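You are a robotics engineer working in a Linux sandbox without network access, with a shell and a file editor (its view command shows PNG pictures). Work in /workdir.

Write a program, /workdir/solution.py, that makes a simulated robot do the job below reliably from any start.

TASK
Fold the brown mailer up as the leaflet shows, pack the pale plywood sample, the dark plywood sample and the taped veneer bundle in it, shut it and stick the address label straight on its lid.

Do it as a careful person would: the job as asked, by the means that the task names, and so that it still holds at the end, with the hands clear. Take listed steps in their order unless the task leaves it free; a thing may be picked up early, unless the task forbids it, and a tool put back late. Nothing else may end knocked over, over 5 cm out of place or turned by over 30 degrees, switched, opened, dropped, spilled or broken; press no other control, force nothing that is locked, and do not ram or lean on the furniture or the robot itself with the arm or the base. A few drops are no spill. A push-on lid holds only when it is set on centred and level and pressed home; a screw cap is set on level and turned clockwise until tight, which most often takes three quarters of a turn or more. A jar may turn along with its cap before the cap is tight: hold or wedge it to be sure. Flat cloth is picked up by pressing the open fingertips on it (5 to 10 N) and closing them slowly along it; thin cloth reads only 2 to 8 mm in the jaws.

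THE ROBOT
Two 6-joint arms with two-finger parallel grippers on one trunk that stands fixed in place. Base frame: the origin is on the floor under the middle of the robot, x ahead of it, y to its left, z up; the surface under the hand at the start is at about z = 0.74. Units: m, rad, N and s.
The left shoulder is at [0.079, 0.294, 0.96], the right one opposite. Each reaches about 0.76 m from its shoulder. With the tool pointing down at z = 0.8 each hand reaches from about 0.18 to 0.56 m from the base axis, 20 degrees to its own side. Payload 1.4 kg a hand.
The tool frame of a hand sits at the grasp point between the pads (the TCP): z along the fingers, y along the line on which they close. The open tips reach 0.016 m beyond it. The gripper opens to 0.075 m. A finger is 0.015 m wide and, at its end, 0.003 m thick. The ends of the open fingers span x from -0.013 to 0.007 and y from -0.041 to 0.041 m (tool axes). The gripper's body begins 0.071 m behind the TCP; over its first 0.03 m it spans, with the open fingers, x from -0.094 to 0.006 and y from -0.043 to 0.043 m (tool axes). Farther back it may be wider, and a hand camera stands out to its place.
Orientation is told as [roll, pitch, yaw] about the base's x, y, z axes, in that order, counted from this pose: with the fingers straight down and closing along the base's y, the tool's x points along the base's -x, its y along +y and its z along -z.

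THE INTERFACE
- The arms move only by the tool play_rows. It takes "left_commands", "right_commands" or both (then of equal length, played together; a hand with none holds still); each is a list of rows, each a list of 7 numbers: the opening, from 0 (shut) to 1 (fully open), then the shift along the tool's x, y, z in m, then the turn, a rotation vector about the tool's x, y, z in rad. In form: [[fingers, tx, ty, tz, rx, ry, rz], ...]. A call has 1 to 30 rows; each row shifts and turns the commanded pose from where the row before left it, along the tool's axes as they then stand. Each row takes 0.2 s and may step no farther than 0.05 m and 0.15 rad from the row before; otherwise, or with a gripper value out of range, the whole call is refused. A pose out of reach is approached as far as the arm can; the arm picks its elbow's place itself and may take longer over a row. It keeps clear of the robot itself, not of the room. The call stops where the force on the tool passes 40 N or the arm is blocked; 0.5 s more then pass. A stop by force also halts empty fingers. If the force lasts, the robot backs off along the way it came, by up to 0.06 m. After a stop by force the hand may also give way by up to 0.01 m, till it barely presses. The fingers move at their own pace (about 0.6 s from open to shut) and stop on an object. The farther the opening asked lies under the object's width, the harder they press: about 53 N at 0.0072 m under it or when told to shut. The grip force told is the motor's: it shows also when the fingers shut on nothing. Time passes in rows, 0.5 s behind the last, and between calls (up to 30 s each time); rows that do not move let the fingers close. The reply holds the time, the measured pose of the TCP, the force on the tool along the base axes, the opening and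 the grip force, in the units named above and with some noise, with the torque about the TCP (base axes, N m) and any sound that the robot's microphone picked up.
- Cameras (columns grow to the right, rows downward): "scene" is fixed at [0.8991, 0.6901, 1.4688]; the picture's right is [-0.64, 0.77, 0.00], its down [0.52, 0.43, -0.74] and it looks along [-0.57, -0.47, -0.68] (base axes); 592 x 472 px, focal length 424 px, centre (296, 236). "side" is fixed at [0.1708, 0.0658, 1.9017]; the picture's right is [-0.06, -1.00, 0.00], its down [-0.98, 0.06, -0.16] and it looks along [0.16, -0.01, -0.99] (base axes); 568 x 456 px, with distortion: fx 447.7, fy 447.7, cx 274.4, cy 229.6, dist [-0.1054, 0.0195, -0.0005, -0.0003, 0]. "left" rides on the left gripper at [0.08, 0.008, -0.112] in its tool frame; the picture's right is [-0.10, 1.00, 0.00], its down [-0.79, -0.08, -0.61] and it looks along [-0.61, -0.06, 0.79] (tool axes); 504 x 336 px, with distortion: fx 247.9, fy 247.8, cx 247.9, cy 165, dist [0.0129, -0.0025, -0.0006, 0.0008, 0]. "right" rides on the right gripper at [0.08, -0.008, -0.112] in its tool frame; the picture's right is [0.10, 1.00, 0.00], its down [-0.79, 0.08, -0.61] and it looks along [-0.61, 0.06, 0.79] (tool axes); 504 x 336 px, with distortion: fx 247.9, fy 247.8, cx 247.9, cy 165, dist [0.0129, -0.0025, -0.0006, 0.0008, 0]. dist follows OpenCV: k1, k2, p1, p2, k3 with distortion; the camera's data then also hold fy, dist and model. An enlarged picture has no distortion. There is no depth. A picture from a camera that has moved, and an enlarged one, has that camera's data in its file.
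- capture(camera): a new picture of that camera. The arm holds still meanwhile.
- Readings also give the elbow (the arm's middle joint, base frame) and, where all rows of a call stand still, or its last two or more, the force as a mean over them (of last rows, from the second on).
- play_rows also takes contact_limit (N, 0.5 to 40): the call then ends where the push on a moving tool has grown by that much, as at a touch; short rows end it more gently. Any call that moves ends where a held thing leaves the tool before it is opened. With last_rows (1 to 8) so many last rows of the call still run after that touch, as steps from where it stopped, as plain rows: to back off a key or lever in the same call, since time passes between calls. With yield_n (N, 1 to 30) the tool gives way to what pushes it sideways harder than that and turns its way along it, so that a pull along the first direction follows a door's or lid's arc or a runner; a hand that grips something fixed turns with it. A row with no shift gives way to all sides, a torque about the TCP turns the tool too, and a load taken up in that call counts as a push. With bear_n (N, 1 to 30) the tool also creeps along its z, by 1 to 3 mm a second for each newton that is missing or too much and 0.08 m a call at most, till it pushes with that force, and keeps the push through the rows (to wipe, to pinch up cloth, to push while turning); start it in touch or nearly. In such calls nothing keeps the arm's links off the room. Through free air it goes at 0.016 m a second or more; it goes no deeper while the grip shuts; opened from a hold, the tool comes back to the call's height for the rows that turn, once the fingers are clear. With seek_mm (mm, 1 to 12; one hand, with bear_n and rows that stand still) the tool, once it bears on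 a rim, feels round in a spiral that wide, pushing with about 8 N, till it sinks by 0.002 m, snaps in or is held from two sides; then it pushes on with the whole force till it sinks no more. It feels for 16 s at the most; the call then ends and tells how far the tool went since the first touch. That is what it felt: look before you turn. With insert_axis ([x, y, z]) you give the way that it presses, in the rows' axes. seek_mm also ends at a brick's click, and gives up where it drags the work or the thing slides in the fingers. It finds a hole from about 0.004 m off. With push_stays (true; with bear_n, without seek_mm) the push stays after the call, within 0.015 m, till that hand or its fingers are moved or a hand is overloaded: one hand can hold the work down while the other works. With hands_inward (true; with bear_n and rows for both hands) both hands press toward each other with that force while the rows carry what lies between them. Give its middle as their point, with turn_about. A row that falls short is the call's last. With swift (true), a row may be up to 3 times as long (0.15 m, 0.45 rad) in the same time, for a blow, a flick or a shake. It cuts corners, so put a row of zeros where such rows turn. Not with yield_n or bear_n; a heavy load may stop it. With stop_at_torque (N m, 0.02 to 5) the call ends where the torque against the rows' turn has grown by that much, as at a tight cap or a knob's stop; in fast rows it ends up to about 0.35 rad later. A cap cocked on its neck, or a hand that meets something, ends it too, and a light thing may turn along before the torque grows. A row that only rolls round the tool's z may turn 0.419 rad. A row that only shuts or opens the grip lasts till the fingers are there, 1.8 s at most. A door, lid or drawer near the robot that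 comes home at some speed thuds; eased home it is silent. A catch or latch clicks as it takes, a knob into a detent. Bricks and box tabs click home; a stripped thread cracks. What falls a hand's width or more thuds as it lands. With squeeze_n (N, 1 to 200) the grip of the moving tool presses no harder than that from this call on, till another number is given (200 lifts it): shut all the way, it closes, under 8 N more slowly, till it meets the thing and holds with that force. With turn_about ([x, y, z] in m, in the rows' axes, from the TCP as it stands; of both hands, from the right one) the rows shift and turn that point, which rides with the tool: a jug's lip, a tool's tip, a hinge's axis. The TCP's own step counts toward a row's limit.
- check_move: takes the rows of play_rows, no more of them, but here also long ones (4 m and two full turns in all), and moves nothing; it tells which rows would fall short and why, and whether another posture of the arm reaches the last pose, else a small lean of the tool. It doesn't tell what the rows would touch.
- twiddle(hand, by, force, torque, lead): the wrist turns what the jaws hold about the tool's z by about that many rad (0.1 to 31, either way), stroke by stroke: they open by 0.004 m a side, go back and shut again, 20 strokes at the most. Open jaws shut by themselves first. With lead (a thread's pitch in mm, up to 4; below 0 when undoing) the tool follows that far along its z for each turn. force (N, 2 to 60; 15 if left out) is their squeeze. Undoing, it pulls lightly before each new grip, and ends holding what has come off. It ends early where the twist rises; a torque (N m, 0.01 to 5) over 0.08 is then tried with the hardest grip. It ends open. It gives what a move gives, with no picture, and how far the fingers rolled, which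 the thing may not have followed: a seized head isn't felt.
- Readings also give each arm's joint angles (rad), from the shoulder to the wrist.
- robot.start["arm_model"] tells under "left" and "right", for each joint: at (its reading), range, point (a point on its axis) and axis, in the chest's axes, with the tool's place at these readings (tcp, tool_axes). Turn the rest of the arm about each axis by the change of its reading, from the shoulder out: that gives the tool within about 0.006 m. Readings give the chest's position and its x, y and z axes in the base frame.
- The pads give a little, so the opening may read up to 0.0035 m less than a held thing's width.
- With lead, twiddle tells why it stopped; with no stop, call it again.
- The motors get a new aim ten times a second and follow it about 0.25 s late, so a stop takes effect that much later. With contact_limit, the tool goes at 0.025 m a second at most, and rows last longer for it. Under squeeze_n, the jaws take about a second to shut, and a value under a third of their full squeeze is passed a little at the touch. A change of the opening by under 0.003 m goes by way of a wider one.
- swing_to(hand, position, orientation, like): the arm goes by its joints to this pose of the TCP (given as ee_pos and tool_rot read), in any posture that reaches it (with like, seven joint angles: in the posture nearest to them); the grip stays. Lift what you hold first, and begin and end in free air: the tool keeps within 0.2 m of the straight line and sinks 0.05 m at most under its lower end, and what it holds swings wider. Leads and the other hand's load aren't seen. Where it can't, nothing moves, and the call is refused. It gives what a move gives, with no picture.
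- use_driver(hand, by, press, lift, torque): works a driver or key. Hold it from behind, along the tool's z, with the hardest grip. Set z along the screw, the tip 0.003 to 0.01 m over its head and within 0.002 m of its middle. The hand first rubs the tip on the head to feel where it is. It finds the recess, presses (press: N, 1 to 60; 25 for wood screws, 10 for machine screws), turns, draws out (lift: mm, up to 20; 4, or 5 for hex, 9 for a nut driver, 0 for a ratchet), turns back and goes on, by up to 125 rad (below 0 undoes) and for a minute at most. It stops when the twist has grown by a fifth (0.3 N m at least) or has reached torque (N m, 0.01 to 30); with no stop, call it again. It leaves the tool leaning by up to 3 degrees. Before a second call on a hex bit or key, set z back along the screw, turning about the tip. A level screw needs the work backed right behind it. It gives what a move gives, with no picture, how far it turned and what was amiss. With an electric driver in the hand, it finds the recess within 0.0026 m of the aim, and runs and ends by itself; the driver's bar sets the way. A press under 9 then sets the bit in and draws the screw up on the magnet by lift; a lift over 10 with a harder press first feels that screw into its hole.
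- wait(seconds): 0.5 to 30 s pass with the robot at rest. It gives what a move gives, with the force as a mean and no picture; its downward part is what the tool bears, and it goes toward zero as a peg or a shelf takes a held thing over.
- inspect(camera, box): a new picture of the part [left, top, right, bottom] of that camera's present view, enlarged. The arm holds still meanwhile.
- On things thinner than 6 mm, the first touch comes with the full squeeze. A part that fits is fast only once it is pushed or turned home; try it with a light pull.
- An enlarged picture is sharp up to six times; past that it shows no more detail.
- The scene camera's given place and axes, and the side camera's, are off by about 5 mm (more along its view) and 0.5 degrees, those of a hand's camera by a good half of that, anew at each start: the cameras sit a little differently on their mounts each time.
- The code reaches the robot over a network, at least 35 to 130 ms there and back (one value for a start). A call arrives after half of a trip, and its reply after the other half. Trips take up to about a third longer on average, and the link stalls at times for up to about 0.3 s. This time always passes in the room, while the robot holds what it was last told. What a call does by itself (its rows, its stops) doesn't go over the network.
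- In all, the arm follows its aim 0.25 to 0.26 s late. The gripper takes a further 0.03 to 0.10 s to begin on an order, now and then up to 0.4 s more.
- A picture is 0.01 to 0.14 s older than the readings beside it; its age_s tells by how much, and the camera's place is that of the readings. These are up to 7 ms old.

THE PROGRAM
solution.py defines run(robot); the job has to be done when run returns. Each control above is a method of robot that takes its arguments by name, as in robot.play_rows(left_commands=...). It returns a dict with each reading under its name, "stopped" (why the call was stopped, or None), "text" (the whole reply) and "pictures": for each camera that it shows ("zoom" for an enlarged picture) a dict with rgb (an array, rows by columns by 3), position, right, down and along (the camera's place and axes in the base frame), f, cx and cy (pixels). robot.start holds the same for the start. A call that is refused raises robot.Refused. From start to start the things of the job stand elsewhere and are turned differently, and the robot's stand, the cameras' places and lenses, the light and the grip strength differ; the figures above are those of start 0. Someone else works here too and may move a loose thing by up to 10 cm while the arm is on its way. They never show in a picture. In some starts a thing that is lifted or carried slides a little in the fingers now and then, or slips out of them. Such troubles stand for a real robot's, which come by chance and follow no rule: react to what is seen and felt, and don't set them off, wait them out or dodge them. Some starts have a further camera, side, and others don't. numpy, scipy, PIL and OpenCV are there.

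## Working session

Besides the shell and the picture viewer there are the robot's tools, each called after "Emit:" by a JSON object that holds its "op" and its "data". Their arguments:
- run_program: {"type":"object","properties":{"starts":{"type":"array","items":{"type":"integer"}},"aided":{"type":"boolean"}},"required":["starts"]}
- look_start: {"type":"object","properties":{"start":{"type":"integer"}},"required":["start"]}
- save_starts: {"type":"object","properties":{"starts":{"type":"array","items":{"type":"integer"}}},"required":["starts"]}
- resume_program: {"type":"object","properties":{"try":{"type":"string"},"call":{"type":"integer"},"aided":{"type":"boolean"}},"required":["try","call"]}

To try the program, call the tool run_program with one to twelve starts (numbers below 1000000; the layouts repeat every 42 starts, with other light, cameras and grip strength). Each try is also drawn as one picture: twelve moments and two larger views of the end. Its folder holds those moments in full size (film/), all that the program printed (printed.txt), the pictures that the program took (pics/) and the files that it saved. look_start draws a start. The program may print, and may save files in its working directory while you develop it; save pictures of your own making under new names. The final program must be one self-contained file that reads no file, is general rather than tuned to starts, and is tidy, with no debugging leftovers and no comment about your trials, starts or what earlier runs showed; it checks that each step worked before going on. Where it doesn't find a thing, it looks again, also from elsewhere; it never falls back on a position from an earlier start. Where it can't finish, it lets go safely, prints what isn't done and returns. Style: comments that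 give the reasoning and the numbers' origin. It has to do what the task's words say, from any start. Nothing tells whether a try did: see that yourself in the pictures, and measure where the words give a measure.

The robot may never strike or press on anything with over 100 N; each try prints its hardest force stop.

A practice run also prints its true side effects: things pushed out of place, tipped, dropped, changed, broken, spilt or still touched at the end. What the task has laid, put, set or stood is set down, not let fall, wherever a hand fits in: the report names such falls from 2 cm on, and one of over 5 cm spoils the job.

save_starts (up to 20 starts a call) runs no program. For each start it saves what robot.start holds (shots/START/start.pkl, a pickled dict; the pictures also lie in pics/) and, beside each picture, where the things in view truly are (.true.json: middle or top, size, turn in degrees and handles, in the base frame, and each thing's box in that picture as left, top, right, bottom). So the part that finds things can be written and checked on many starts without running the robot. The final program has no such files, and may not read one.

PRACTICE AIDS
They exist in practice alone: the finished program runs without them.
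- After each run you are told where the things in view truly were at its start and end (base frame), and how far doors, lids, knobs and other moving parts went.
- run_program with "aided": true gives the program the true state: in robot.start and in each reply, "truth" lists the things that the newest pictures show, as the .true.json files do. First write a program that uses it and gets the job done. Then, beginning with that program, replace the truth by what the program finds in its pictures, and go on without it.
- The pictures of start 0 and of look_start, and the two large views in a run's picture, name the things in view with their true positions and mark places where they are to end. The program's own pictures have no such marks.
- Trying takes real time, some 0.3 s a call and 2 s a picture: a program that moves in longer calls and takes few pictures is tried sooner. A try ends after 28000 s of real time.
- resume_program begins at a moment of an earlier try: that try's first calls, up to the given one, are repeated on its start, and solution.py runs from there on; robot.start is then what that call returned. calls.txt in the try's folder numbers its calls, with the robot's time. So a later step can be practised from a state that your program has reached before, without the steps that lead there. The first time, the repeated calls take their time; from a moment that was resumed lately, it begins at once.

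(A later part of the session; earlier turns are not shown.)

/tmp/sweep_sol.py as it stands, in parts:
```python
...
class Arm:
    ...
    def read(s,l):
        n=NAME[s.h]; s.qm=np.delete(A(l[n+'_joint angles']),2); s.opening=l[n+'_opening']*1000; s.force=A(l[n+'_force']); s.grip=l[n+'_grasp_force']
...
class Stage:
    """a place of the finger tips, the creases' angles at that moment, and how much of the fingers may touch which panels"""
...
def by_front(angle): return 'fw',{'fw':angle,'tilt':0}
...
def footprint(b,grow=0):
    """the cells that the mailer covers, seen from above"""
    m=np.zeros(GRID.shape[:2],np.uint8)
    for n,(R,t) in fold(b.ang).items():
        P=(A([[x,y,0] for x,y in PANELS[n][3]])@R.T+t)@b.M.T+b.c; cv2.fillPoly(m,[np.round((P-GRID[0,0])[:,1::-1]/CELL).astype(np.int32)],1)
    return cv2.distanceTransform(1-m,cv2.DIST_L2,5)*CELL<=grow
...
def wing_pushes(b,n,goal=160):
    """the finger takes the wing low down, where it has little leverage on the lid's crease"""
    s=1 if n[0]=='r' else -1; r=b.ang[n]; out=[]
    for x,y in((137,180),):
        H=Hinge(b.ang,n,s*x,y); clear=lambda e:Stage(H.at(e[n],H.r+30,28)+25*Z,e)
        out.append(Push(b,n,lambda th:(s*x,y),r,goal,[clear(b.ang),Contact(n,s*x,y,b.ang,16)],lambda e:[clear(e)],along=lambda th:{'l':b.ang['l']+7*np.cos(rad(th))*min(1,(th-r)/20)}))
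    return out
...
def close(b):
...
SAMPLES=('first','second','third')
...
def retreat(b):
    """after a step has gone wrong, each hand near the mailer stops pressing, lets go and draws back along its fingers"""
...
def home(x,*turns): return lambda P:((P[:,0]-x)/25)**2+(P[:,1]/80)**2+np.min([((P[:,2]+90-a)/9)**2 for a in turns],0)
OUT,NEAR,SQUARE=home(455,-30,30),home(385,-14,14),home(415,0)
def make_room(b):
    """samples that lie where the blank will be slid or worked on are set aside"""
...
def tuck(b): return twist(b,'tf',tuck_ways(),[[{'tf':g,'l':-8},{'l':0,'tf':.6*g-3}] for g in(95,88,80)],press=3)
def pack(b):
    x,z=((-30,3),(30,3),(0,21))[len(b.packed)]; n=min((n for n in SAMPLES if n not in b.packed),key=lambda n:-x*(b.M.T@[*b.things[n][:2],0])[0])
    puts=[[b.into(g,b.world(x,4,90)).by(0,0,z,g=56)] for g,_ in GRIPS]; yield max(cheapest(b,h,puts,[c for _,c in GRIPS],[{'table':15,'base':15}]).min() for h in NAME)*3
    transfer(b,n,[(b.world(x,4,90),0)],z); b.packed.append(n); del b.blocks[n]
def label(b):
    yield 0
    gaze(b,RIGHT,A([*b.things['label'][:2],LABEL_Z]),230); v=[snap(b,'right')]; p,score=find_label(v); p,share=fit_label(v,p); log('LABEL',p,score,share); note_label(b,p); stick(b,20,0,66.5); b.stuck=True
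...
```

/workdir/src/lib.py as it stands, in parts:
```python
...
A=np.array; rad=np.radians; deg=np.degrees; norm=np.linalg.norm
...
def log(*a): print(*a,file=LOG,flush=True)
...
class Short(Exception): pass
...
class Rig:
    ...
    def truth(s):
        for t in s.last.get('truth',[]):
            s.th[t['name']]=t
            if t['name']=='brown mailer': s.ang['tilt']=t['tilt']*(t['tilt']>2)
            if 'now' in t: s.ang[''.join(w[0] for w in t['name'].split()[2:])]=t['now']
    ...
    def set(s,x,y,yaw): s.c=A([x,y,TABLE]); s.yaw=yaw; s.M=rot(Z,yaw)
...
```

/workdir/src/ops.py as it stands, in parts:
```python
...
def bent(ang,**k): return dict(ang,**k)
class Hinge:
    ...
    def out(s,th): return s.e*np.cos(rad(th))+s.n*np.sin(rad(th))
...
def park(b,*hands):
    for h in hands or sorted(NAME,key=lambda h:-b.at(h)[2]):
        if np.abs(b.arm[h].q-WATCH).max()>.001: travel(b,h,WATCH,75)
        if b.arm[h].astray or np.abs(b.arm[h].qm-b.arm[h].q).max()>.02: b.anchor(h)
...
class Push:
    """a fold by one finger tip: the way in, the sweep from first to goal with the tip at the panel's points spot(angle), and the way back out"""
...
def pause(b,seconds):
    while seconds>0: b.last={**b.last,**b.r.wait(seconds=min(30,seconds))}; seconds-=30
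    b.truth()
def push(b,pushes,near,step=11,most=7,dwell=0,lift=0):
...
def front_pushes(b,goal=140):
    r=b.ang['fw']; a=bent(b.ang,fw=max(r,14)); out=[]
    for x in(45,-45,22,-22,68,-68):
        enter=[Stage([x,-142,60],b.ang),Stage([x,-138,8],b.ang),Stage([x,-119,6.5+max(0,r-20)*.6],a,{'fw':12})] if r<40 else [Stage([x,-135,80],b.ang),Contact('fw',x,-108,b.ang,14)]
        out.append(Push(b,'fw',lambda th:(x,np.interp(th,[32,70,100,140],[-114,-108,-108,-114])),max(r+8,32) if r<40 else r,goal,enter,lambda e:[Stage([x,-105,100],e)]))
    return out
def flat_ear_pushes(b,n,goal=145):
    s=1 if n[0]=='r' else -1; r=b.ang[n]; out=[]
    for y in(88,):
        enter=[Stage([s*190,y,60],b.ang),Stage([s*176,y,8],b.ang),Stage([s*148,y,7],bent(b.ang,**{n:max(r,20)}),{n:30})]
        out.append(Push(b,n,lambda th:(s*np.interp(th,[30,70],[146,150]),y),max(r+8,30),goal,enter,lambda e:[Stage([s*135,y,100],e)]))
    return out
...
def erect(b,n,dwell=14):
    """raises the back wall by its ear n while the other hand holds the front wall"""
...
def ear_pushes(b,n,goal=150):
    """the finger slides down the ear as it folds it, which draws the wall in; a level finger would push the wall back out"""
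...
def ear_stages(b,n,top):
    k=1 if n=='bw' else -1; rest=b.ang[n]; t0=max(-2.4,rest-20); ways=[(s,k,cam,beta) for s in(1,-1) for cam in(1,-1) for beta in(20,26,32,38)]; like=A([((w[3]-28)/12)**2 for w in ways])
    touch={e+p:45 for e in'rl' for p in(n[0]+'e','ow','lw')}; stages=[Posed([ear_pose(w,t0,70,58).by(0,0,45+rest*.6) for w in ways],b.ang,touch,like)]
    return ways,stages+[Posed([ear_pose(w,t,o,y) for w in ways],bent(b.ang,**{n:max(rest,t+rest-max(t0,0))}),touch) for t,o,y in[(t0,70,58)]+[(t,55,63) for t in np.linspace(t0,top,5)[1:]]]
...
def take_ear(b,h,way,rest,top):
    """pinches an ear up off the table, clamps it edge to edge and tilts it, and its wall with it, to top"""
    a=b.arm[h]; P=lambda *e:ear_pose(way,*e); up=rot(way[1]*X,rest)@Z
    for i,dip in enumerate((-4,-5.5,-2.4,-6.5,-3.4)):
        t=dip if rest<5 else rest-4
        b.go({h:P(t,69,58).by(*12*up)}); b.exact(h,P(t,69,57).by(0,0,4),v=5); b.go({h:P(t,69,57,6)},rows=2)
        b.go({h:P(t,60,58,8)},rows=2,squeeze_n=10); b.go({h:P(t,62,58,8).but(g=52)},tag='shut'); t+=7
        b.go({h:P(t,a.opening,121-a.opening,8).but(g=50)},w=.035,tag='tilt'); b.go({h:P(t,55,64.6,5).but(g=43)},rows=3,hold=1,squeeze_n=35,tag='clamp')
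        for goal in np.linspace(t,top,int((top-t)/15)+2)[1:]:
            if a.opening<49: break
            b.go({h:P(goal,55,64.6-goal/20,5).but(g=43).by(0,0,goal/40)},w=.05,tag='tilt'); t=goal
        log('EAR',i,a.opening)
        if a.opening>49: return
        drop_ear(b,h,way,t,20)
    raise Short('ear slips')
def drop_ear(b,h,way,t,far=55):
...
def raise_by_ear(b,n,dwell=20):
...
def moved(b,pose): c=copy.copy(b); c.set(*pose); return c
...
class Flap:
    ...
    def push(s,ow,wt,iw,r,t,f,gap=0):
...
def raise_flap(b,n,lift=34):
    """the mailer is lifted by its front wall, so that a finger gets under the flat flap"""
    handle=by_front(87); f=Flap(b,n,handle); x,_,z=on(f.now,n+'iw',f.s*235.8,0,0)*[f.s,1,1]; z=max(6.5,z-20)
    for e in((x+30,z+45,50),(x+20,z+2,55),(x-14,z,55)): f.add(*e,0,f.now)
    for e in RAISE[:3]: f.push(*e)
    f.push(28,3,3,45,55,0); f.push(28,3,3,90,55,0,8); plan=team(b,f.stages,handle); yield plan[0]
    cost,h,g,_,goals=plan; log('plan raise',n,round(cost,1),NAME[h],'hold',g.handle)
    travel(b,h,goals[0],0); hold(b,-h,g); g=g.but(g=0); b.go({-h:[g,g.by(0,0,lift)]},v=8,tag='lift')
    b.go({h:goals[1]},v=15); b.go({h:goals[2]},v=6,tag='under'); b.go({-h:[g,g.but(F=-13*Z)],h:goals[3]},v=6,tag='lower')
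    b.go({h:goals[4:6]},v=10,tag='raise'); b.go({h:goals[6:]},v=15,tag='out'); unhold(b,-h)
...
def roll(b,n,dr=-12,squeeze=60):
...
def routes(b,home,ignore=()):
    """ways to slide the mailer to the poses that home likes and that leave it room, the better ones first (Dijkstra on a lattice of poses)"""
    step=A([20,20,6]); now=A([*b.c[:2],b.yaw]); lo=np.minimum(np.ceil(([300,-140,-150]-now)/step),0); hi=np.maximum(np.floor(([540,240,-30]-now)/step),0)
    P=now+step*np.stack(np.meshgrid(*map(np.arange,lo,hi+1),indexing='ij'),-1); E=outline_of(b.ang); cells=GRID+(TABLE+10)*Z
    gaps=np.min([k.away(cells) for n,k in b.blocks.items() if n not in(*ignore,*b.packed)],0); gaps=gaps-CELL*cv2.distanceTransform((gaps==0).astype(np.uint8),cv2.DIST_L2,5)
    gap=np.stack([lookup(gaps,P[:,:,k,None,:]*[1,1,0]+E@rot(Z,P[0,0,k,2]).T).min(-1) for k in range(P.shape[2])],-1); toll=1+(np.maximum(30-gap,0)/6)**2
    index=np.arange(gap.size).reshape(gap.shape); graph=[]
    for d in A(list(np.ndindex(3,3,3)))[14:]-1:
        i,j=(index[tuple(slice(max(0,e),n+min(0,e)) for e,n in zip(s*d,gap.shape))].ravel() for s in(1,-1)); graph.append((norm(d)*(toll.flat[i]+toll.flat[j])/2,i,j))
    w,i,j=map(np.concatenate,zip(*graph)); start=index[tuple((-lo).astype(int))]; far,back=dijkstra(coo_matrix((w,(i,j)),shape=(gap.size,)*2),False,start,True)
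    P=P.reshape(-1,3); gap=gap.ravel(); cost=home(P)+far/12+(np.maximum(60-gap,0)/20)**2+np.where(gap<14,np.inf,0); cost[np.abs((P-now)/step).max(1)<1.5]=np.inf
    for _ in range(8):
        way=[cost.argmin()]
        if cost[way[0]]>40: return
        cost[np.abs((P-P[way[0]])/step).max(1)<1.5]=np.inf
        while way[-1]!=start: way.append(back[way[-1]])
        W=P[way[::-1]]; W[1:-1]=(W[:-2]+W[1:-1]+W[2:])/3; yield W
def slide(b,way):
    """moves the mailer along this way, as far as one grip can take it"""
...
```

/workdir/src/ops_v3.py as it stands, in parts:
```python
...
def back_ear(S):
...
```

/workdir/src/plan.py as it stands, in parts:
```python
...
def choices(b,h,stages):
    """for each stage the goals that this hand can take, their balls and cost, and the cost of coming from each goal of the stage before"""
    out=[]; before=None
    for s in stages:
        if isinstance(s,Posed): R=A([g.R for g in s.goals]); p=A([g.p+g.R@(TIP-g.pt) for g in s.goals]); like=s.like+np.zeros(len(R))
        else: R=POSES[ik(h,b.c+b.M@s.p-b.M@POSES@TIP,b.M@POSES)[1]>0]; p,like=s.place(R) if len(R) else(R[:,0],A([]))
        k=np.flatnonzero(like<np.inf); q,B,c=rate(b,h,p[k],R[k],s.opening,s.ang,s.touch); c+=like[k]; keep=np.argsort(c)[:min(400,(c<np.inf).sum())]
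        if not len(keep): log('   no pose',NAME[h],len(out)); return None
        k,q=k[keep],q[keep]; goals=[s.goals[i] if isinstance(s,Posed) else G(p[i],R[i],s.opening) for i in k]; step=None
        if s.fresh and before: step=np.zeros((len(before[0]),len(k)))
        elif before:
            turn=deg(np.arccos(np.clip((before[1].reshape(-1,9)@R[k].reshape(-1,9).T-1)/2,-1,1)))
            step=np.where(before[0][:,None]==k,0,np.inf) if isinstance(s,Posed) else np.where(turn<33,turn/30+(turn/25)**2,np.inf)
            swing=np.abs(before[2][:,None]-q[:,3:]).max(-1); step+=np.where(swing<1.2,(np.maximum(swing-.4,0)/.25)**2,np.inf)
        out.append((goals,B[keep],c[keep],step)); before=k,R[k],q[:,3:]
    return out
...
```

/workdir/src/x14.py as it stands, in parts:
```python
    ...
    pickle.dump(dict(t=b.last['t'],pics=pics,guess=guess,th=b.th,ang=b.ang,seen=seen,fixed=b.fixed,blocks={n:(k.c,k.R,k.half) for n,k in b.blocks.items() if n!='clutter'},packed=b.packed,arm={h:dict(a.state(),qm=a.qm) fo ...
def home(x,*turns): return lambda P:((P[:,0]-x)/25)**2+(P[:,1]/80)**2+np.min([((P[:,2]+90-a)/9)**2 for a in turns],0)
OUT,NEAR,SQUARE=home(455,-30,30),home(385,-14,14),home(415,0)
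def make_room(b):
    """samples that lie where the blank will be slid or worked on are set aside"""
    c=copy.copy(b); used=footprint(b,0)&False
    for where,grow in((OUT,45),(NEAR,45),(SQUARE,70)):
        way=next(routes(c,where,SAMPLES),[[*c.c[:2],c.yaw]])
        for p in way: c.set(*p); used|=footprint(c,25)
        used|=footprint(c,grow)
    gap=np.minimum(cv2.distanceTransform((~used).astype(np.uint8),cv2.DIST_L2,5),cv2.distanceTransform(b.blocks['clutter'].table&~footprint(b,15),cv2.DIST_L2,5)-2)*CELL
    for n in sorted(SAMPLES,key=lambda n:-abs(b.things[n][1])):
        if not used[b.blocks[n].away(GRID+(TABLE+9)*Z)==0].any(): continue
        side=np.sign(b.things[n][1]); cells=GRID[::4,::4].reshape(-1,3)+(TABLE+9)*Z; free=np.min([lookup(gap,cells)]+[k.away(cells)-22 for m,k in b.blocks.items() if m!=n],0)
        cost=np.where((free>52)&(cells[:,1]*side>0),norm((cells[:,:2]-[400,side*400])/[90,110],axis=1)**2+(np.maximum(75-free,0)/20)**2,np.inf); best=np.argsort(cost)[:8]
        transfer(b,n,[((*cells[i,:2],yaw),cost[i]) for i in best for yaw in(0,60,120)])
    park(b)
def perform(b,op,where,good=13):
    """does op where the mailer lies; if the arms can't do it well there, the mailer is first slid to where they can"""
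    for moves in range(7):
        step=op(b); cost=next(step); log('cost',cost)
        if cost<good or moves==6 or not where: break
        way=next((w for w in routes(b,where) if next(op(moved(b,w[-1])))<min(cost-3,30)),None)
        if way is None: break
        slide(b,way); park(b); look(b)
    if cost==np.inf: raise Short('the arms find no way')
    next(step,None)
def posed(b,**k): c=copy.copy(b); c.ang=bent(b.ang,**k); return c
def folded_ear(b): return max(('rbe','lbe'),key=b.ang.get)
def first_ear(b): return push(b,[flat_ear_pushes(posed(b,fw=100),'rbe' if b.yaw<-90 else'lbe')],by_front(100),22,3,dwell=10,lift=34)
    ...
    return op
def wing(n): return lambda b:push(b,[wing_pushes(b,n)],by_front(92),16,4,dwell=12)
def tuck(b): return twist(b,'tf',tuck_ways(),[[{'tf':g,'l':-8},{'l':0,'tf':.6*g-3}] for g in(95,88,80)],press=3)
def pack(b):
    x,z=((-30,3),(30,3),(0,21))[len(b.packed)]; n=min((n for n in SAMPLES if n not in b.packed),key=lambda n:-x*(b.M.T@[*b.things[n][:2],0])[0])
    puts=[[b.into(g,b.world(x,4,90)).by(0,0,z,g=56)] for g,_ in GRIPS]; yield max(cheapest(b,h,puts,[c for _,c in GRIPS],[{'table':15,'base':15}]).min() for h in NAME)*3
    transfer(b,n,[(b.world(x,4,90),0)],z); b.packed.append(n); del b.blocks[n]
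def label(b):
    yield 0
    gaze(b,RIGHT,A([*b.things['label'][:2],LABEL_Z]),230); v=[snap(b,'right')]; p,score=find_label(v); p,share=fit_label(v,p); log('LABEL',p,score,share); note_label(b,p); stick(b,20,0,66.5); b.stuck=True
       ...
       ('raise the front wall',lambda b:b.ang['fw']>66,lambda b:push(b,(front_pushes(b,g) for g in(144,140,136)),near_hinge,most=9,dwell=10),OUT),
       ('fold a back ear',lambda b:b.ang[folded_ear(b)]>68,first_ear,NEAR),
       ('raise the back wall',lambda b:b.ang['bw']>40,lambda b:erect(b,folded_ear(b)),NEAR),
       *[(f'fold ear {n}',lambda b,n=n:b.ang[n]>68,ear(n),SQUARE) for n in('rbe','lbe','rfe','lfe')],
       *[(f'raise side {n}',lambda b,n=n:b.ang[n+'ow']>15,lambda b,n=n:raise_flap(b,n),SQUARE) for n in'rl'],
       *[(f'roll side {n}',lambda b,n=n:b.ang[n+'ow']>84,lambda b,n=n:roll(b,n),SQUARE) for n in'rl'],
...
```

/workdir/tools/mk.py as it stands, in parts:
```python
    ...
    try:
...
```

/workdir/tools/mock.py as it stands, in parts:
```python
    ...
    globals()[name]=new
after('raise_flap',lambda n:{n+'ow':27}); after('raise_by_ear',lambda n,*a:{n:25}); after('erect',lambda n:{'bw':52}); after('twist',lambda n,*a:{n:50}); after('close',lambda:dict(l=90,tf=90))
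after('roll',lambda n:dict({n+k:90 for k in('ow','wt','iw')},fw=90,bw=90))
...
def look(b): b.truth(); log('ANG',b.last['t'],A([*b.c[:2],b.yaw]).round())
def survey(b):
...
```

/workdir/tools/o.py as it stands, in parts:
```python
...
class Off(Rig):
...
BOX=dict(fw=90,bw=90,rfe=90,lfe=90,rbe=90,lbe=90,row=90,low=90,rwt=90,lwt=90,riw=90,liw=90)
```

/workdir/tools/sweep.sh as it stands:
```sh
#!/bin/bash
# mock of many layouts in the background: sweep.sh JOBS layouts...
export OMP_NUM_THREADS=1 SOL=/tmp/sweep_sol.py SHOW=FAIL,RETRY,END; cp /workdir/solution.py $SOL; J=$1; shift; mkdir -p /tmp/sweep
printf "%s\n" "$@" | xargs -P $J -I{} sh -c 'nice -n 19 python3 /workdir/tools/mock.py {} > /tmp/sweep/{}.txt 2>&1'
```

```bash
cd /workdir; awk '/^STEP fold a back ear/{n++} n>=1&&n<=2' runs/061_start13/log.txt | cut -c1-140 | tail -n +5 | head -60; cat tools/o.py
```

```text
   no pose left 3
plan carry 0.0 -1 [ 30.  -70.1  42.1] [ 0.   0.2 -1. ] [ 396.    0. -105.] [ 376.   40. -105.]
held 492.1 L[29 -71 38] d[-3 0 -4] F[0 0 1] o3 R[282 -48 281] d[0 -1 2] F[0 1 1] o74 box[0 -1 2]0/0 rfe=-10
carry 493.9 L[-6 -99 41] d[-2 0 -1] F[3 2 -1] o3 box[-33 -30 3]0/0 
up 496.4 L[29 -80 90] d[0 0 -1] F[1 1 -1] o26 box[0 0 2]0/0 
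ANG 499.2 [ 376.   40. -105.] {'fw': 78, 'rfe': -10, 'lfe': -10}
   no pose left 3
cost 5.124953601491057
plan rbe 5.1 right 146.0 hold fw/-32,98/10/-1 [ 0.2 -0.2 -1. ] 3
grab 511.9 L[-33 -71 35] d[-1 -1 -2] F[0 0 1] o2 box[-1 -1 2]0/0 
handle 514.4 L[-33 -57 37] d[-2 -1 -1] F[-1 -3 13] o2 fw=100
lift 516.8 L[-35 -66 72] d[-2 -1 0] F[1 0 -1] o2 box[-2 -1 31]0/6 fw=79 tilt=6
in 518.3 R[177 88 9] d[1 0 0] F[0 0 1] box[-1 1 31]0/6 
in 519.3 R[167 86 3] d[19 -2 -4] F[15 -10 17] box[-9 -4 31]0/6 row=2
   !! stopped in row 1 (right hand): the force on the tool passed its limit at 40 N (the readings are from after the stop); the commanded po
anchor 521.3 [0. 0. 0. 0. 0. 0.] [-0.1  0.   0.   0.   0.   0. ] 
anchor 522.1 [0. 0. 0. 0. 0. 0.] [-0.1  0.   0.  -0.1 -0.1  0. ] 
 522.1 R[163 86 6] d[0 1 0] F[0 0 -1] box[-14 -5 30]1/6 row=0
   q [ 21.  28. 148. -45.  89.  30.]
RETRY stopped
ANG 534.0 [ 375.   55. -104.] {'fw': 80, 'rfe': -10, 'lfe': -10}
STEP fold a back ear 534.0
   no pose left 3
cost 2.1289751966708454
plan rbe 2.1 right 146.0 hold fw/-32,98/10/1 [ 0.2 -0.2 -1. ] 3
grab 549.8 L[-32 -68 36] d[0 -1 -1] F[0 0 4] o2 box[0 -1 1]0/0 tilt=0
handle 552.1 L[-33 -56 36] d[-2 0 -1] F[0 -2 12] o2 fw=100
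lift 554.6 L[-33 -66 70] d[0 -1 -1] F[1 0 -2] o2 box[-1 -1 30]0/6 fw=79 tilt=6
in 556.0 R[177 87 7] d[1 -1 -1] F[1 -1 1] 
in 559.6 R[149 90 7] d[3 4 1] F[0 3 -1] box[-4 -1 29]1/5 
lower 564.2 L[-36 -57 36] d[-5 -2 -2] F[-1 -1 10] o2 box[-6 -1 2]0/0 fw=101 rbe=15 tilt=0
in 565.2 R[140 87 21] d[-4 -1 5] F[1 3 -1] rbe=30
rbe36r45x0 566.6 R[124 87 46] d[-8 -3 7] F[0 2 -2] box[-6 -1 3]0/1 rbe=58
rbe69r51x-1 568.3 R[95 86 60] d[-7 -2 9] F[1 -2 0] box[-6 -1 2]0/0 rbe=90
rbe99r59x-1 569.8 R[65 84 57] d[-9 -3 7] F[1 -2 1] rbe=44
rbe124r65x-1 571.2 R[47 83 38] d[-4 -5 2] F[2 -2 1] 
top 581.8 L[-36 -57 36] d[-5 -2 -2] F[-1 -1 13] o2 R[47 83 38] d[-4 -5 2] F[2 -2 1] box[-5 -1 2]0/0 
out 584.3 R[108 82 55] d[-6 -3 5] F[-1 1 -1] 
ease 587.4 L[-36 -65 36] d[-3 -2 -2] F[-2 1 3] o2 fw=88
ANG 600.4 [ 375.   60. -104.] {'fw': 86, 'rfe': -10, 'rbe': 44, 'lfe': -10}
# offline planner bench
import os,sys,time
os.chdir('/tmp'); CMD=None
for _n in('lib','geo','vis','plan','see','ops','end'): exec(open(f'/workdir/src/{_n}.py').read())
os.chdir('/workdir')
class Off(Rig):
    def __init__(s,pose,**ang):
        s.ang=dict({k:0 for k in(*PANELS,'tilt')},**ang); s.set(*pose); s.blocks={}; s.things={}; s.packed=[]; s.arm={h:type('a',(),{'cal':USUAL*0}) for h in NAME}
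def taz(R):
    z=R[:,2]; t=deg(np.arccos(-z[2])); az=deg(np.arctan2(z[1],z[0])); r=logm(aim(t,az).T@R)[2]; return f'({t:.0f},{az:.0f},{deg(r):.0f})'
def tell(b,plan,full=1):
    if not plan or len(plan)==1: print('none'); return
    cost,h,g,stages,way=plan[:5]; print(round(cost,1),NAME[h],'hold',g and (g.p,taz(g.R),g.g))
    if full:
        C=rate(b,-h,g.p[None],g.R[None],g.g,b.ang,{'base':20})[1][0] if g else None
        for s,e in zip(stages,way):
            q,B,c=rate(b,h,e.p[None],e.R[None],e.g,s.ang,s.touch,e.pt)
            print('  ',e.p.round(),taz(e.R),deg(q[0]).round(),round(c[0],1),room(b,B[0],s.ang,s.touch,1),g and round(float(apart(B,C)[0])),g and room(b,C,s.ang,{'base':20},1),f'off{s.off(e.R[None])[0]:.0f}' if hasattr(s,'off') else '')
def log(*a): VERB and print(*a)
VERB=0
def solo(b,pushes):
    best=(np.inf,'.')
    for p in pushes:
        for h in NAME:
            o=choices(b,h,p.stages)
            if o: best=min(best,(chain(o)[0],NAME[h][0]))
    return best
def amap(f,ang,xs=(480,400,320),ys=(100,0,-100),yaws=(-180,-150,-120,-105,-90)):
    print('    '+' '.join(f'{a:<13}' for a in yaws))
    for x in xs:
        o=''
        for a in yaws:
            for y in ys:
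                b=Off((x,y,a),**ang); c,h=solo(b,f(b)); o+=f'{h}{min(c,99):<3.0f}' if c<np.inf else '.   '
            o+='| '
        print(x,o)
def counts(b,h,stages):
    o=[]
    for s in stages: p,l=s.place(POSES); o.append(int((rate(b,h,p,POSES,s.opening,s.ang,s.touch)[2]+l<np.inf).sum()))
    return o
def why(b,h,stages,k):
    for s in stages:
        e=s.goals[k]; R=b.M@e.R; q,m=ik(h,b.c+b.M@e.p-R@e.pt,R); B=balls(h,q,e.g); print('  ',e.p.round(),taz(e.R),e.g,deg(q).round(),round(deg(m)),room(b,B,s.ang,s.touch,1))
def hold_near(s): return lambda P:norm((P-[-10*s,0,0])[:,:2]*[1,2],axis=1)/40+np.where(s*P[:,0]>15,np.inf,0)
def blame(b,h,stages,ks=None,label=lambda k:k):
    for k in ks or range(len(stages[0].goals)):
        o=[]
        for i,s in enumerate(stages):
            e=s.goals[k]; R=b.M@e.R; q,m=ik(h,b.c+b.M@e.p-R@e.pt,R); B=balls(h,q,e.g); bad={n:v for n,v in room(b,B,s.ang,s.touch,1).items() if v[0]<.3}
            lim=np.minimum(q-LIM[:,0],LIM[:,1]-q)
            if deg(m)<4: o.append(f'{i}:q{lim.argmin()+1}({deg(m):.0f})')
            elif bad: o.append(f'{i}:'+','.join(f'{n}{v[1]}({v[0]})' for n,v in bad.items()))
        print(label(k),' '.join(o[:5]) or 'OK')
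BOX=dict(fw=90,bw=90,rfe=90,lfe=90,rbe=90,lbe=90,row=90,low=90,rwt=90,lwt=90,riw=90,liw=90)
```

```bash
cd /workdir; python3 - <<'E'
s=open('src/x14.py').read()
i=s.index('def folded_ear'); j=s.index('def wing(')
s=s[:i]+'''def back_ear(n): return lambda b:push(b,[flat_ear_pushes(posed(b,fw=100),n)],by_front(100),18,3,dwell=8,lift=34)
def front_ear(n): return lambda b:push(b,[ear_pushes(posed(b,fw=87),n,136)],by_front(87),20,3,dwell=8)
def either(*ops):
    def op(b):
        steps=[f(b) for f in ops]; costs=[next(s) for s in steps]; yield min(costs)
        next(steps[np.argmin(costs)],None)
    return op
'''+s[j:]
i=s.index("       ('fold a back ear'"); j=s.index("       *[(f'raise side")
s=s[:i]+'''       *[(f'fold ear {n}',lambda b,n=n:b.ang[n]>68,back_ear(n),SQUARE) for n in('rbe','lbe')],
       ('raise the back wall',lambda b:b.ang['bw']>38,either(lambda b:erect(b,'rbe'),lambda b:erect(b,'lbe')),NEAR),
       *[(f'fold ear {n}',lambda b,n=n:b.ang[n]>68,front_ear(n),SQUARE) for n in('rfe','lfe')],
'''+s[j:]
open('src/x15.py','w').write(s)
s=open('src/ops.py').read()
s=s.replace("""enter=[Stage([s*190,y,60],b.ang),Stage([s*176,y,8],b.ang),Stage([s*148,y,7],bent(b.ang,**{n:max(r,20)}),{n:30})]
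        out.append(Push(b,n,lambda th:(s*np.interp(th,[30,70],[146,150]),y)""","""enter=[Stage([s*190,y,60],b.ang),Stage([s*176,y,11],b.ang),Stage([s*145,y,11],bent(b.ang,**{n:max(r,25)}),{n:30})]
        out.append(Push(b,n,lambda th:(s*np.interp(th,[30,70],[143,145]),y)""")
s=s.replace("z=max(6.5,z-20)","z=max(12,z-20)")
open('src/ops.py','w').write(s)
E
cat > tools/maps.py <<'E'
# cost of each op over poses: maps.py op...
exec(open('/workdir/tools/o.py').read()); os.chdir('/tmp'); exec(open('/workdir/src/%s.py'%os.environ.get('X','x15')).read())
W=dict(fw=85,rfe=-9,lfe=-9); E=dict(W,rbe=88,lbe=88); U=dict(E,bw=45); F=dict(U,rfe=80,lfe=80); R=dict(F,row=27,low=27,rwt=3,riw=3,lwt=3,liw=3)
OPS=dict(crease=({},lambda b:raise_by_ear(b,'fw')),front=(dict(fw=30),lambda b:push(b,(front_pushes(b,g) for g in(144,140,136)),near_hinge)),
 rbe=(W,back_ear('rbe')),erect=(E,lambda b:erect(b,'rbe')),rfe=(U,front_ear('rfe')),lift=(F,lambda b:raise_flap(b,'r')),roll1=(R,lambda b:roll(b,'r')),
 roll2=(dict(R,low=90,lwt=83,liw=97,bw=90,fw=90,lfe=90,lbe=90),lambda b:roll(b,'r')),wing=(BOX,wing('rlw')),tuck=(dict(BOX,rlw=97,llw=97),tuck),close=(dict(BOX,rlw=97,llw=97,tf=50),close))
xs=eval(os.environ.get('XS','(460,430,400,370,340)')); ys=eval(os.environ.get('YS','(90,0,-90)')); yaws=eval(os.environ.get('YAWS','(-120,-105,-90,-75,-60)'))
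for name in sys.argv[1:]:
    ang,op=OPS[name]; t=time.time(); o=f'{name:6}'+''.join(f'{a:<{3*len(ys)+2}}' for a in yaws)+'\n'
    for x in xs:
        o+=f'{x}  '
        for a in yaws:
            for y in ys: c=next(op(Off((x,y,a),**ang))); o+=f'{min(c,99):3.0f}' if c<np.inf else'  .'
            o+=' |'
        o+='\n'
    print(o+f'{(time.time()-t)/len(xs)/len(ys)/len(yaws):.1f} s each',flush=True)
E
export OMP_NUM_THREADS=1; (timeout 560 python3 tools/maps.py erect rbe lift roll1 tuck > /tmp/ma.txt 2>&1 &  timeout 560 python3 tools/maps.py rfe roll2 wing close > /tmp/mb.txt 2>&1; wait); cat /tmp/ma.txt /tmp/mb.txt
```

```text
erect -120       -105       -90        -75        -60        
460    .  8  6 | 17 16 19 |  .  .  . |  .  .  . |  .  .  . |
430    .  6  3 |  9  9 15 |  .  .  . |  .  .  . |  .  .  . |
400    .  9  7 |  9  8 10 | 25 21  . |  .  .  . |  .  .  . |
370    .  .  . |  .  .  . | 23 21 21 |  .  .  . |  .  .  . |
340    .  .  . |  .  .  . |  .  .  . |  .  .  . |  .  .  . |
4.1 s each
rbe   -120       -105       -90        -75        -60        
460    0  0  5 |  0  0  1 |  0  0  1 |  2  2  3 |  8  7  8 |
430    0  0  0 |  0  1  1 |  0  0  0 |  2  2  2 |  4  4  5 |
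400    0  1  1 |  0  0  1 |  1  0  0 |  0  1  2 |  4  4  3 |
370    0  0  1 |  1  0  1 |  1  1  0 |  0  1  2 |  2  2  3 |
340    1  2  1 |  0  0  1 |  0  0  1 |  0  1  1 |  3  4  5 |
0.9 s each
lift  -120       -105       -90        -75        -60        
460    6  6  6 |  0  0  0 |  0  0  0 |  0  0  1 |  2  2  . |
430    .  .  . |  0  0  0 |  0  0  0 |  0  0  1 |  1  2  3 |
400    .  .  . |  0  0  0 |  0  0  0 |  0  0  1 |  1  1  2 |
370    .  .  . |  .  .  . |  0  0  0 |  0  0  0 |  0  1  2 |
340    .  .  . |  .  .  . |  0  0  0 |  0  0  0 |  0  1  2 |
0.3 s each
roll1 -120       -105       -90        -75        -60        
460    .  .  . |  .  .  . |  2  .  . |  2  2  . |  4  6  . |
430    .  .  . |  2  .  . |  2  2  . |  2  2  3 |  2  4  7 |
400    .  .  . |  .  .  . |  2  2  4 |  3  3  3 |  4  4  8 |
370    .  .  . |  .  .  . |  3  4  6 |  .  .  . |  .  .  . |
340    .  .  . |  .  .  . |  .  .  . |  .  .  . |  .  .  . |
0.5 s each
tuck  -120       -105       -90        -75        -60        
460    2  3  7 |  2  4  3 |  2  3  2 |  3  4  2 |  7  3  2 |
430    3  5 11 |  2  6  4 |  2  3  2 |  4  6  2 | 11  5  3 |
400    3  6 13 |  3  7  5 |  4  3  4 |  5  7  3 | 13  6  3 |
370   12 13 17 |  4 11  3 |  4  4  4 |  3 11  4 | 17 13 12 |
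340    0  0  6 |  6  6  7 |  6  5  6 |  7  6  6 |  6  0  0 |
0.4 s each
rfe   -120       -105       -90        -75        -60        
460    3  2  2 |  1  1  1 |  1  1  1 |  1  1  1 |  1  1  1 |
430    3  3  2 |  1  1  1 |  1  1  1 |  1  1  1 |  1  1  1 |
400    5  5  5 |  1  1  1 |  1  1  1 |  1  1  1 |  1  1  1 |
370    . 13 11 |  3  2  2 |  1  1  1 |  1  1  1 |  1  1  1 |
340    .  .  . | 11 11  9 |  1  1  1 |  1  1  1 |  1  1  2 |
2.9 s each
roll2 -120       -105       -90        -75        -60        
460    .  .  . |  4  4  4 |  4  3  3 |  3  3  3 |  5  8  . |
430    .  .  . |  4  4  4 |  4  3  3 |  3  3  3 |  3  5  9 |
400    .  .  . |  .  .  . |  4  3  3 |  3  3  3 |  3  3  8 |
370    .  .  . |  .  .  . |  4  3  3 |  3  3  3 |  5  5 10 |
340    .  .  . |  .  .  . | 52  .  . |  3  3  3 |  .  .  . |
0.4 s each
wing  -120       -105       -90        -75        -60        
460    3  5  5 |  4  5  4 |  4  4  2 |  4  3  4 |  6  5 11 |
430    2  5  6 |  4  4  4 |  4  3  3 |  3  2  2 |  4  4  9 |
400    2  5  6 |  4  4  4 |  4  3  2 |  3  1  2 |  4  4  4 |
370    4  6  5 |  5  4  3 |  5  3  1 |  2  1  1 |  3  2  4 |
340    6  7  6 |  5  5  3 |  4  3  1 |  2  1  0 |  3  3  4 |
1.1 s each
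close -120       -105       -90        -75        -60        
460    3  2  2 |  4  3  3 |  3  4  3 |  3  3  4 |  2  2  3 |
430    3  2  2 |  3  2  2 |  3  3  3 |  2  2  3 |  2  2  3 |
400    2  2  1 |  2  2  2 |  3  3  3 |  2  2  2 |  1  2  2 |
370    3  2  1 |  3  4  4 |  5  6  5 |  4  4  3 |  1  2  3 |
340    8  5  5 |  5  4  5 | 17  . 17 |  5  4  5 |  5  5  8 |
3.0 s each
```

```bash
cd /workdir; for s in 1 7 13 26 33 37; do echo == $s; grep -E "^(shut|tilt|clamp|EAR|plan haul|plan ear)" runs/061_start$s/log.txt | cut -c1-110 | awk '/^plan/{print; next} /^shut/{a=$0} /^tilt/&&!t{b=$0;t=1} /^clamp/{c=$0} /^EAR/{print substr(a,6,46) "|" substr(b,11,42) "|" substr(c,12,42) $3; t=0}' | sed 's/box[^|]*//g' | tail -n $([ $s = 13 ] && echo 8 || echo 12); done
```

```text
== 1
plan haul 0.0 left (-1, -1, 1, 26) [ 419.  118. -200.] [ 439.  118. -116.]
87.5 L[-126 -63 6] d[-4 -5 2] F[2 0 7] o55 |L[-126 -67 6] d[-5 -1 2] F[-1 -2 8] o55 fw|L[-125 -67 5] d[-3 -2 0] F[1 -1 5] o55 54.800000000000004
plan ear fw 0.9 right (1, -1, 1, 32) 60 hold [-44.  -22.    4.5] [ 0.  0. -1.] 56
126.2 R[121 -62 6] d[-1 -6 1] F[3 -2 12] o54 b| R[120 -67 7] d[-1 2 2] F[3 -2 10] o54 fw=| R[121 -71 8] d[-1 -6 2] F[1 -1 5] o44 
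140.6 R[119 -65 7] d[-3 -7 2] F[-2 0 6] o53 | R[121 -69 6] d[-2 -2 1] F[-2 0 5] o50 | R[122 -66 6] d[0 -1 1] F[-3 0 4] o44 43.6
155.2 R[128 -59 6] d[6 -1 1] F[6 -3 17] o60 bo| R[128 -60 7] d[6 1 1] F[6 -2 17] o60 fw=4| R[128 -64 5] d[6 -2 0] F[5 -1 14] o54 
177.2 R[104 -68 7] d[-18 -10 2] F[4 -2 15] o56| R[104 -70 6] d[-18 -5 1] F[2 -2 12] o54 f| R[104 -73 7] d[-18 -9 2] F[4 -3 10] o44 b44.3
191.9 R[123 -62 7] d[1 -6 2] F[-1 -1 4] o54 | R[123 -68 7] d[1 0 2] F[-2 -1 3] o55 fw=4| R[123 -67 7] d[1 -2 2] F[-1 -2 3] o54 54.199999999999996
== 7
plan ear fw 1.2 right (1, -1, 1, 26) 60 hold [-44.  -44.    4.5] [ 0.  0. -1.] 56
122.9 R[123 -61 6] d[1 -5 1] F[6 0 21] o55 | R[123 -65 5] d[1 3 0] F[6 -1 12] o55 fw=3| R[123 -65 4] d[1 0 0] F[4 -2 11] o54 54.1
== 13
plan haul 0.7 right (-1, 1, 1, 38) [282. -31. -84.] [ 402.    -4.3 -104. ]
274.3 R[-120 62 6] d[2 4 0] F[0 -2 6] o56 | R[-120 65 6] d[2 0 1] F[-1 2 8] o56 bw=4 | R[-119 66 6] d[3 2 0] F[-1 2 4] o55 
plan ear fw 1.0 right (1, -1, 1, 26) 60 hold [-44.  -44.    4.5] [ 0.  0. -1.] 56
308.2 R[120 -61 6] d[-3 -4 1] F[2 1 13] o55 bo| R[121 -65 6] d[0 2 1] F[2 -3 10] o54 fw=6| R[121 -65 6] d[-1 -1 1] F[1 -1 7] o43 fw=42.8
321.7 R[120 -65 6] d[-2 -7 1] F[5 -2 23] o53 | R[121 -68 5] d[-1 0 0] F[2 -3 14] o52 fw=| R[120 -69 6] d[-2 -5 1] F[3 -3 14] o45 45.1
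337.2 R[129 -61 5] d[7 -3 1] F[-1 0 4] o55 | R[129 -90 7] d[0 0 0] F[0 -1 -1] o50 | R[128 -58 5] d[6 7 0] F[3 -1 6] o43 43.3
356.2 R[123 -70 3] d[1 -12 -2] F[8 0 34] o53 | R[122 -71 4] d[0 -3 -1] F[7 -6 29] o50 | R[122 -67 5] d[0 -2 0] F[5 -3 24] o43 42.6
371.9 R[119 -60 6] d[-3 -2 1] F[0 -1 12] o55 | R[118 -63 7] d[-4 3 2] F[0 -1 10] o55 fw=| R[119 -63 5] d[-3 1 0] F[0 -2 7] o54 54.9
== 26
plan ear fw 8.5 right (1, -1, 1, 38) 50 hold [-22.  -22.    4.5] [ 0.1 -0.2 -1. ] 56
128.0 R[126 -61 7] d[4 -2 1] F[-1 1 7] o53 | R[127 -66 7] d[5 2 1] F[-2 0 4] o50 | R[128 -62 7] d[6 2 1] F[-1 -1 2] o43 43.1
142.5 R[121 -60 10] d[-1 -2 5] F[6 -2 11] o56 | R[121 -66 7] d[-1 -1 1] F[1 -2 5] o51 | R[118 -63 9] d[-4 1 3] F[0 -1 0] o43 43.2
156.9 R[125 -58 7] d[3 0 1] F[2 -1 12] o56 | R[124 -63 6] d[3 2 1] F[-1 -2 7] o55 fw=5| R[124 -63 7] d[2 2 1] F[0 -2 5] o55 54.800000000000004
plan haul 0.0 right (1, 1, 1, 26) [309. -35. -75.] [ 389.   85. -135.]
213.4 R[124 64 6] d[2 6 1] F[-1 -1 3] o54 | R[124 70 6] d[2 3 1] F[1 3 7] o53 | R[125 66 5] d[3 1 0] F[-1 1 4] o43 
228.0 R[124 68 6] d[2 10 1] F[1 -3 8] o52 | R[123 72 5] d[1 3 1] F[1 1 8] o51 | R[123 67 5] d[1 3 0] F[0 2 5] o43 
241.1 R[124 62 5] d[2 3 0] F[0 0 4] o55 | R[124 66 6] d[2 0 1] F[1 -1 6] o55 bw=5 r| R[124 65 6] d[2 1 1] F[-1 2 4] o55 54.800000000000004
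== 33
plan ear fw 1.3 right (1, -1, 1, 38) 60 hold [-22.  -22.    4.5] [ 0.  0. -1.] 56
95.7 R[123 -58 7] d[1 -1 2] F[4 -2 13] o58 |R[123 -60 7] d[1 3 2] F[4 -2 12] o58 fw=4 |R[122 -64 7] d[0 1 2] F[5 -1 9] o55 54.699999999999996
== 37
plan ear fw 6.6 left (-1, -1, -1, 38) 50 hold [22.  33.   4.5] [ 0.1  0.2 -1. ] 40
112.5 L[-116 -60 7] d[6 -2 1] F[-4 -4 15] o56 | L[-117 -62 6] d[6 3 0] F[-2 -4 11] o55 fw| L[-115 -63 7] d[7 2 1] F[-2 -4 8] o55 55.0
```

```bash
cd /workdir; python3 - <<'E'
s=open('src/x15.py').read()
i=s.index('def home('); j=s.index('def make_room')
s=s[:i]+'''def home(P): return ((P[:,0]-432)/20)**2+(P[:,1]/110)**2+((np.abs(P[:,2]+90)-17)/6)**2
'''+s[j:]
s=s.replace('''    for where,grow in((OUT,45),(NEAR,45),(SQUARE,70)):
        way=next(routes(c,where,SAMPLES),[[*c.c[:2],c.yaw]])
        for p in way: c.set(*p); used|=footprint(c,25)
        used|=footprint(c,grow)
''','''    for p in next(routes(c,home,SAMPLES),[]): c.set(*p); used|=footprint(c,25)
    used|=footprint(c,70)
''')
i=s.index('def perform'); j=s.index('def posed')
s=s[:i]+'''def plan_step(b,op,parts):
    """the cheapest of these parts of a step: its cost, its name and the work, ready to be done"""
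    works={n:op(b,n) for n in parts}; cost,n=min((next(w),n) for n,w in works.items()); return cost,n,works[n]
def perform(b,op,parts,good):
    """does a part of a step where the mailer lies; if the arms can't do it well there, the mailer is first slid to where they can"""
    for moves in range(5):
        cost,n,work=plan_step(b,op,parts); log('cost',n,round(cost,1))
        if cost<good or moves==4: break
        best=min(cost-2,30),None
        for way in routes(b,home):
            there=plan_step(moved(b,way[-1]),op,parts)[0]; log('  there',way[-1],round(there,1))
            if there<best[0]: best=there,way
            if there<good: break
        if best[1] is None: break
        slide(b,best[1]); park(b); look(b)
    if cost==np.inf: raise Short('the arms find no way')
    next(work,None)
'''+s[j:]
i=s.index('def back_ear'); j=s.index('def tuck(')
s=s[:i]+'''def front_wall(b,n): return push(b,(front_pushes(b,g) for g in(144,140,136)),near_hinge,most=9,dwell=10)
def back_ear(b,n): return push(b,[flat_ear_pushes(posed(b,fw=100),n)],by_front(100),18,3,dwell=8,lift=34)
def front_ear(b,n): return push(b,[ear_pushes(posed(b,fw=87),n,136)],by_front(87),20,3,dwell=8)
def wing(b,n): return push(b,[wing_pushes(b,n)],by_front(92),16,4,dwell=12)
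'''+s[j:]
s=s.replace("def tuck(b):","def tuck(b,n):").replace("def label(b):","def label(b,n):")
s=s.replace("""def pack(b):
    x,z=((-30,3),(30,3),(0,21))[len(b.packed)]; n=min((n for n in SAMPLES if n not in b.packed),key=lambda n:-x*(b.M.T@[*b.things[n][:2],0])[0])
""","""def pack(b,n):
    side=np.sign((b.M.T@([*b.things[n][:2],0]-b.c))[0]); x,z=((30*side,3),(-sum(b.packed.values()),3),(0,21))[len(b.packed)]
""").replace("b.packed.append(n)","b.packed[n]=x")
i=s.index('STEPS=[')
s=s[:i]+'''def under(**least): return lambda b:[n for n in least if b.ang[n]<least[n]]
STEPS=[('crease the front wall',under(fw=14),lambda b,n:raise_by_ear(b,n,10),6),
       ('raise the front wall',under(fw=66),front_wall,12),
       ('fold the back ears',under(rbe=68,lbe=68),back_ear,4.5),
       ('raise the back wall',lambda b:['rbe','lbe']*(b.ang['bw']<36),lambda b,n:erect(b,n),13),
       ('fold the front ears',under(rfe=66,lfe=66),front_ear,6),
       ('raise the sides',under(row=15,low=15),lambda b,n:raise_flap(b,n[0]),5),
       ('roll the sides in',under(row=84,low=84),lambda b,n:roll(b,n[0]),6.5),
       ('fold the wings',lambda b:under(rlw=91,llw=91)(b)*(b.ang['l']<50),wing,8),
       ('pack the samples',lambda b:[n for n in SAMPLES if n not in b.packed],pack,12),
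       ('fold the tuck flap',under(tf=38),tuck,9),
       ('shut the lid',under(l=84),lambda b,n:close(b),7),
       ('stick the label',lambda b:[] if hasattr(b,'stuck') else['label'],label,99)]
def run(robot):
    b=Rig(robot); tries={}
    try: survey(b); make_room(b); look(b)
    except Short as e: return log('FAIL',e)
    while True:
        name,parts,op,good=next(((name,todo(b),op,good) for name,todo,op,good in STEPS if todo(b)),[None]*4); key=name,len(parts or'')
        if name is None or tries.get(key)==3: break
        tries[key]=tries.get(key,0)+1; log('STEP',name,b.last['t'])
        try: perform(b,op,parts,good); park(b)
        except Short as e: log('RETRY',e); retreat(b)
        look(b)
    log('FAIL' if name else'END',name,list(tries.values())); pause(b,5); look(b)
'''
open('src/x15.py','w').write(s)
s=open('src/lib.py').read()
s=s.replace("s.packed=[];","s.packed={}; s.shun={};").replace("s.ang['tilt']=t['tilt']*(t['tilt']>2)","s.ang['tilt']=float(t['tilt']*(t['tilt']>2))")
open('src/lib.py','w').write(s)
s=open('src/ops.py').read()
s=s.replace("like=A([((w[3]-28)/12)**2 for w in ways])","like=A([((w[3]-28)/12)**2+b.shun.get(w[:3],0) for w in ways])")
s=s.replace("    raise Short('ear slips')","    b.shun[way[:3]]=b.shun.get(way[:3],0)+3; raise Short('ear slips')")
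s=s.replace("for _ in range(8):\n        way=[cost.argmin()]","for _ in range(12):\n        way=[cost.argmin()]")
open('src/ops.py','w').write(s)
s=open('tools/o.py').read().replace("s.packed=[];","s.packed={}; s.shun={};"); open('tools/o.py','w').write(s)
E
grep -n "log('   no pose'" src/plan.py | head -2; sed -i "s/if not len(keep): log('   no pose',NAME\[h\],len(out)); return None/if not len(keep): return None/" src/plan.py; sed -i "s/after('erect',lambda n:{'bw':52})/after('erect',lambda n:{'bw':45})/" tools/mock.py
export OMP_NUM_THREADS=1; python3 tools/mk.py x15; tools/sweep.sh 2 1 5 9 0 20 26 37 40; for s in 1 5 9 0 20 26 37 40; do tail -n 4 /tmp/sweep/$s.txt | grep .; done
```

```text
71:        if not len(keep): log('   no pose',NAME[h],len(out)); return None
RETRY no hand can bring the label to the lid
RETRY no hand can bring the label to the lid
FAIL stick the label [1, 1, 1, 1, 1, 1, 1, 1, 1, 1, 1, 1, 1, 1, 1, 1, 1, 1, 3]
RETRY a sample lies out of reach
RETRY a sample lies out of reach
FAIL pack the samples [1, 1, 1, 1, 1, 1, 1, 1, 1, 1, 1, 1, 1, 3]
RETRY a sample lies out of reach
RETRY a sample lies out of reach
FAIL pack the samples [1, 1, 1, 1, 1, 1, 1, 1, 1, 1, 1, 1, 1, 1, 1, 3]
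RETRY the arms find no way
RETRY the arms find no way
FAIL raise the sides [1, 1, 1, 1, 1, 1, 1, 1, 3]
RETRY the arms find no way
RETRY the arms find no way
FAIL raise the back wall [1, 1, 1, 1, 3]
start 26 time 834 cpu 66
END None [1, 1, 1, 1, 1, 1, 1, 1, 1, 1, 1, 1, 1, 1, 1, 1, 1, 1, 1]
start 37 time 822 cpu 61
END None [1, 1, 1, 1, 1, 1, 1, 1, 1, 1, 1, 1, 1, 1, 1, 1, 1, 1, 1]
RETRY the arms find no way
RETRY the arms find no way
FAIL raise the sides [1, 1, 1, 1, 1, 1, 1, 1, 3]
```

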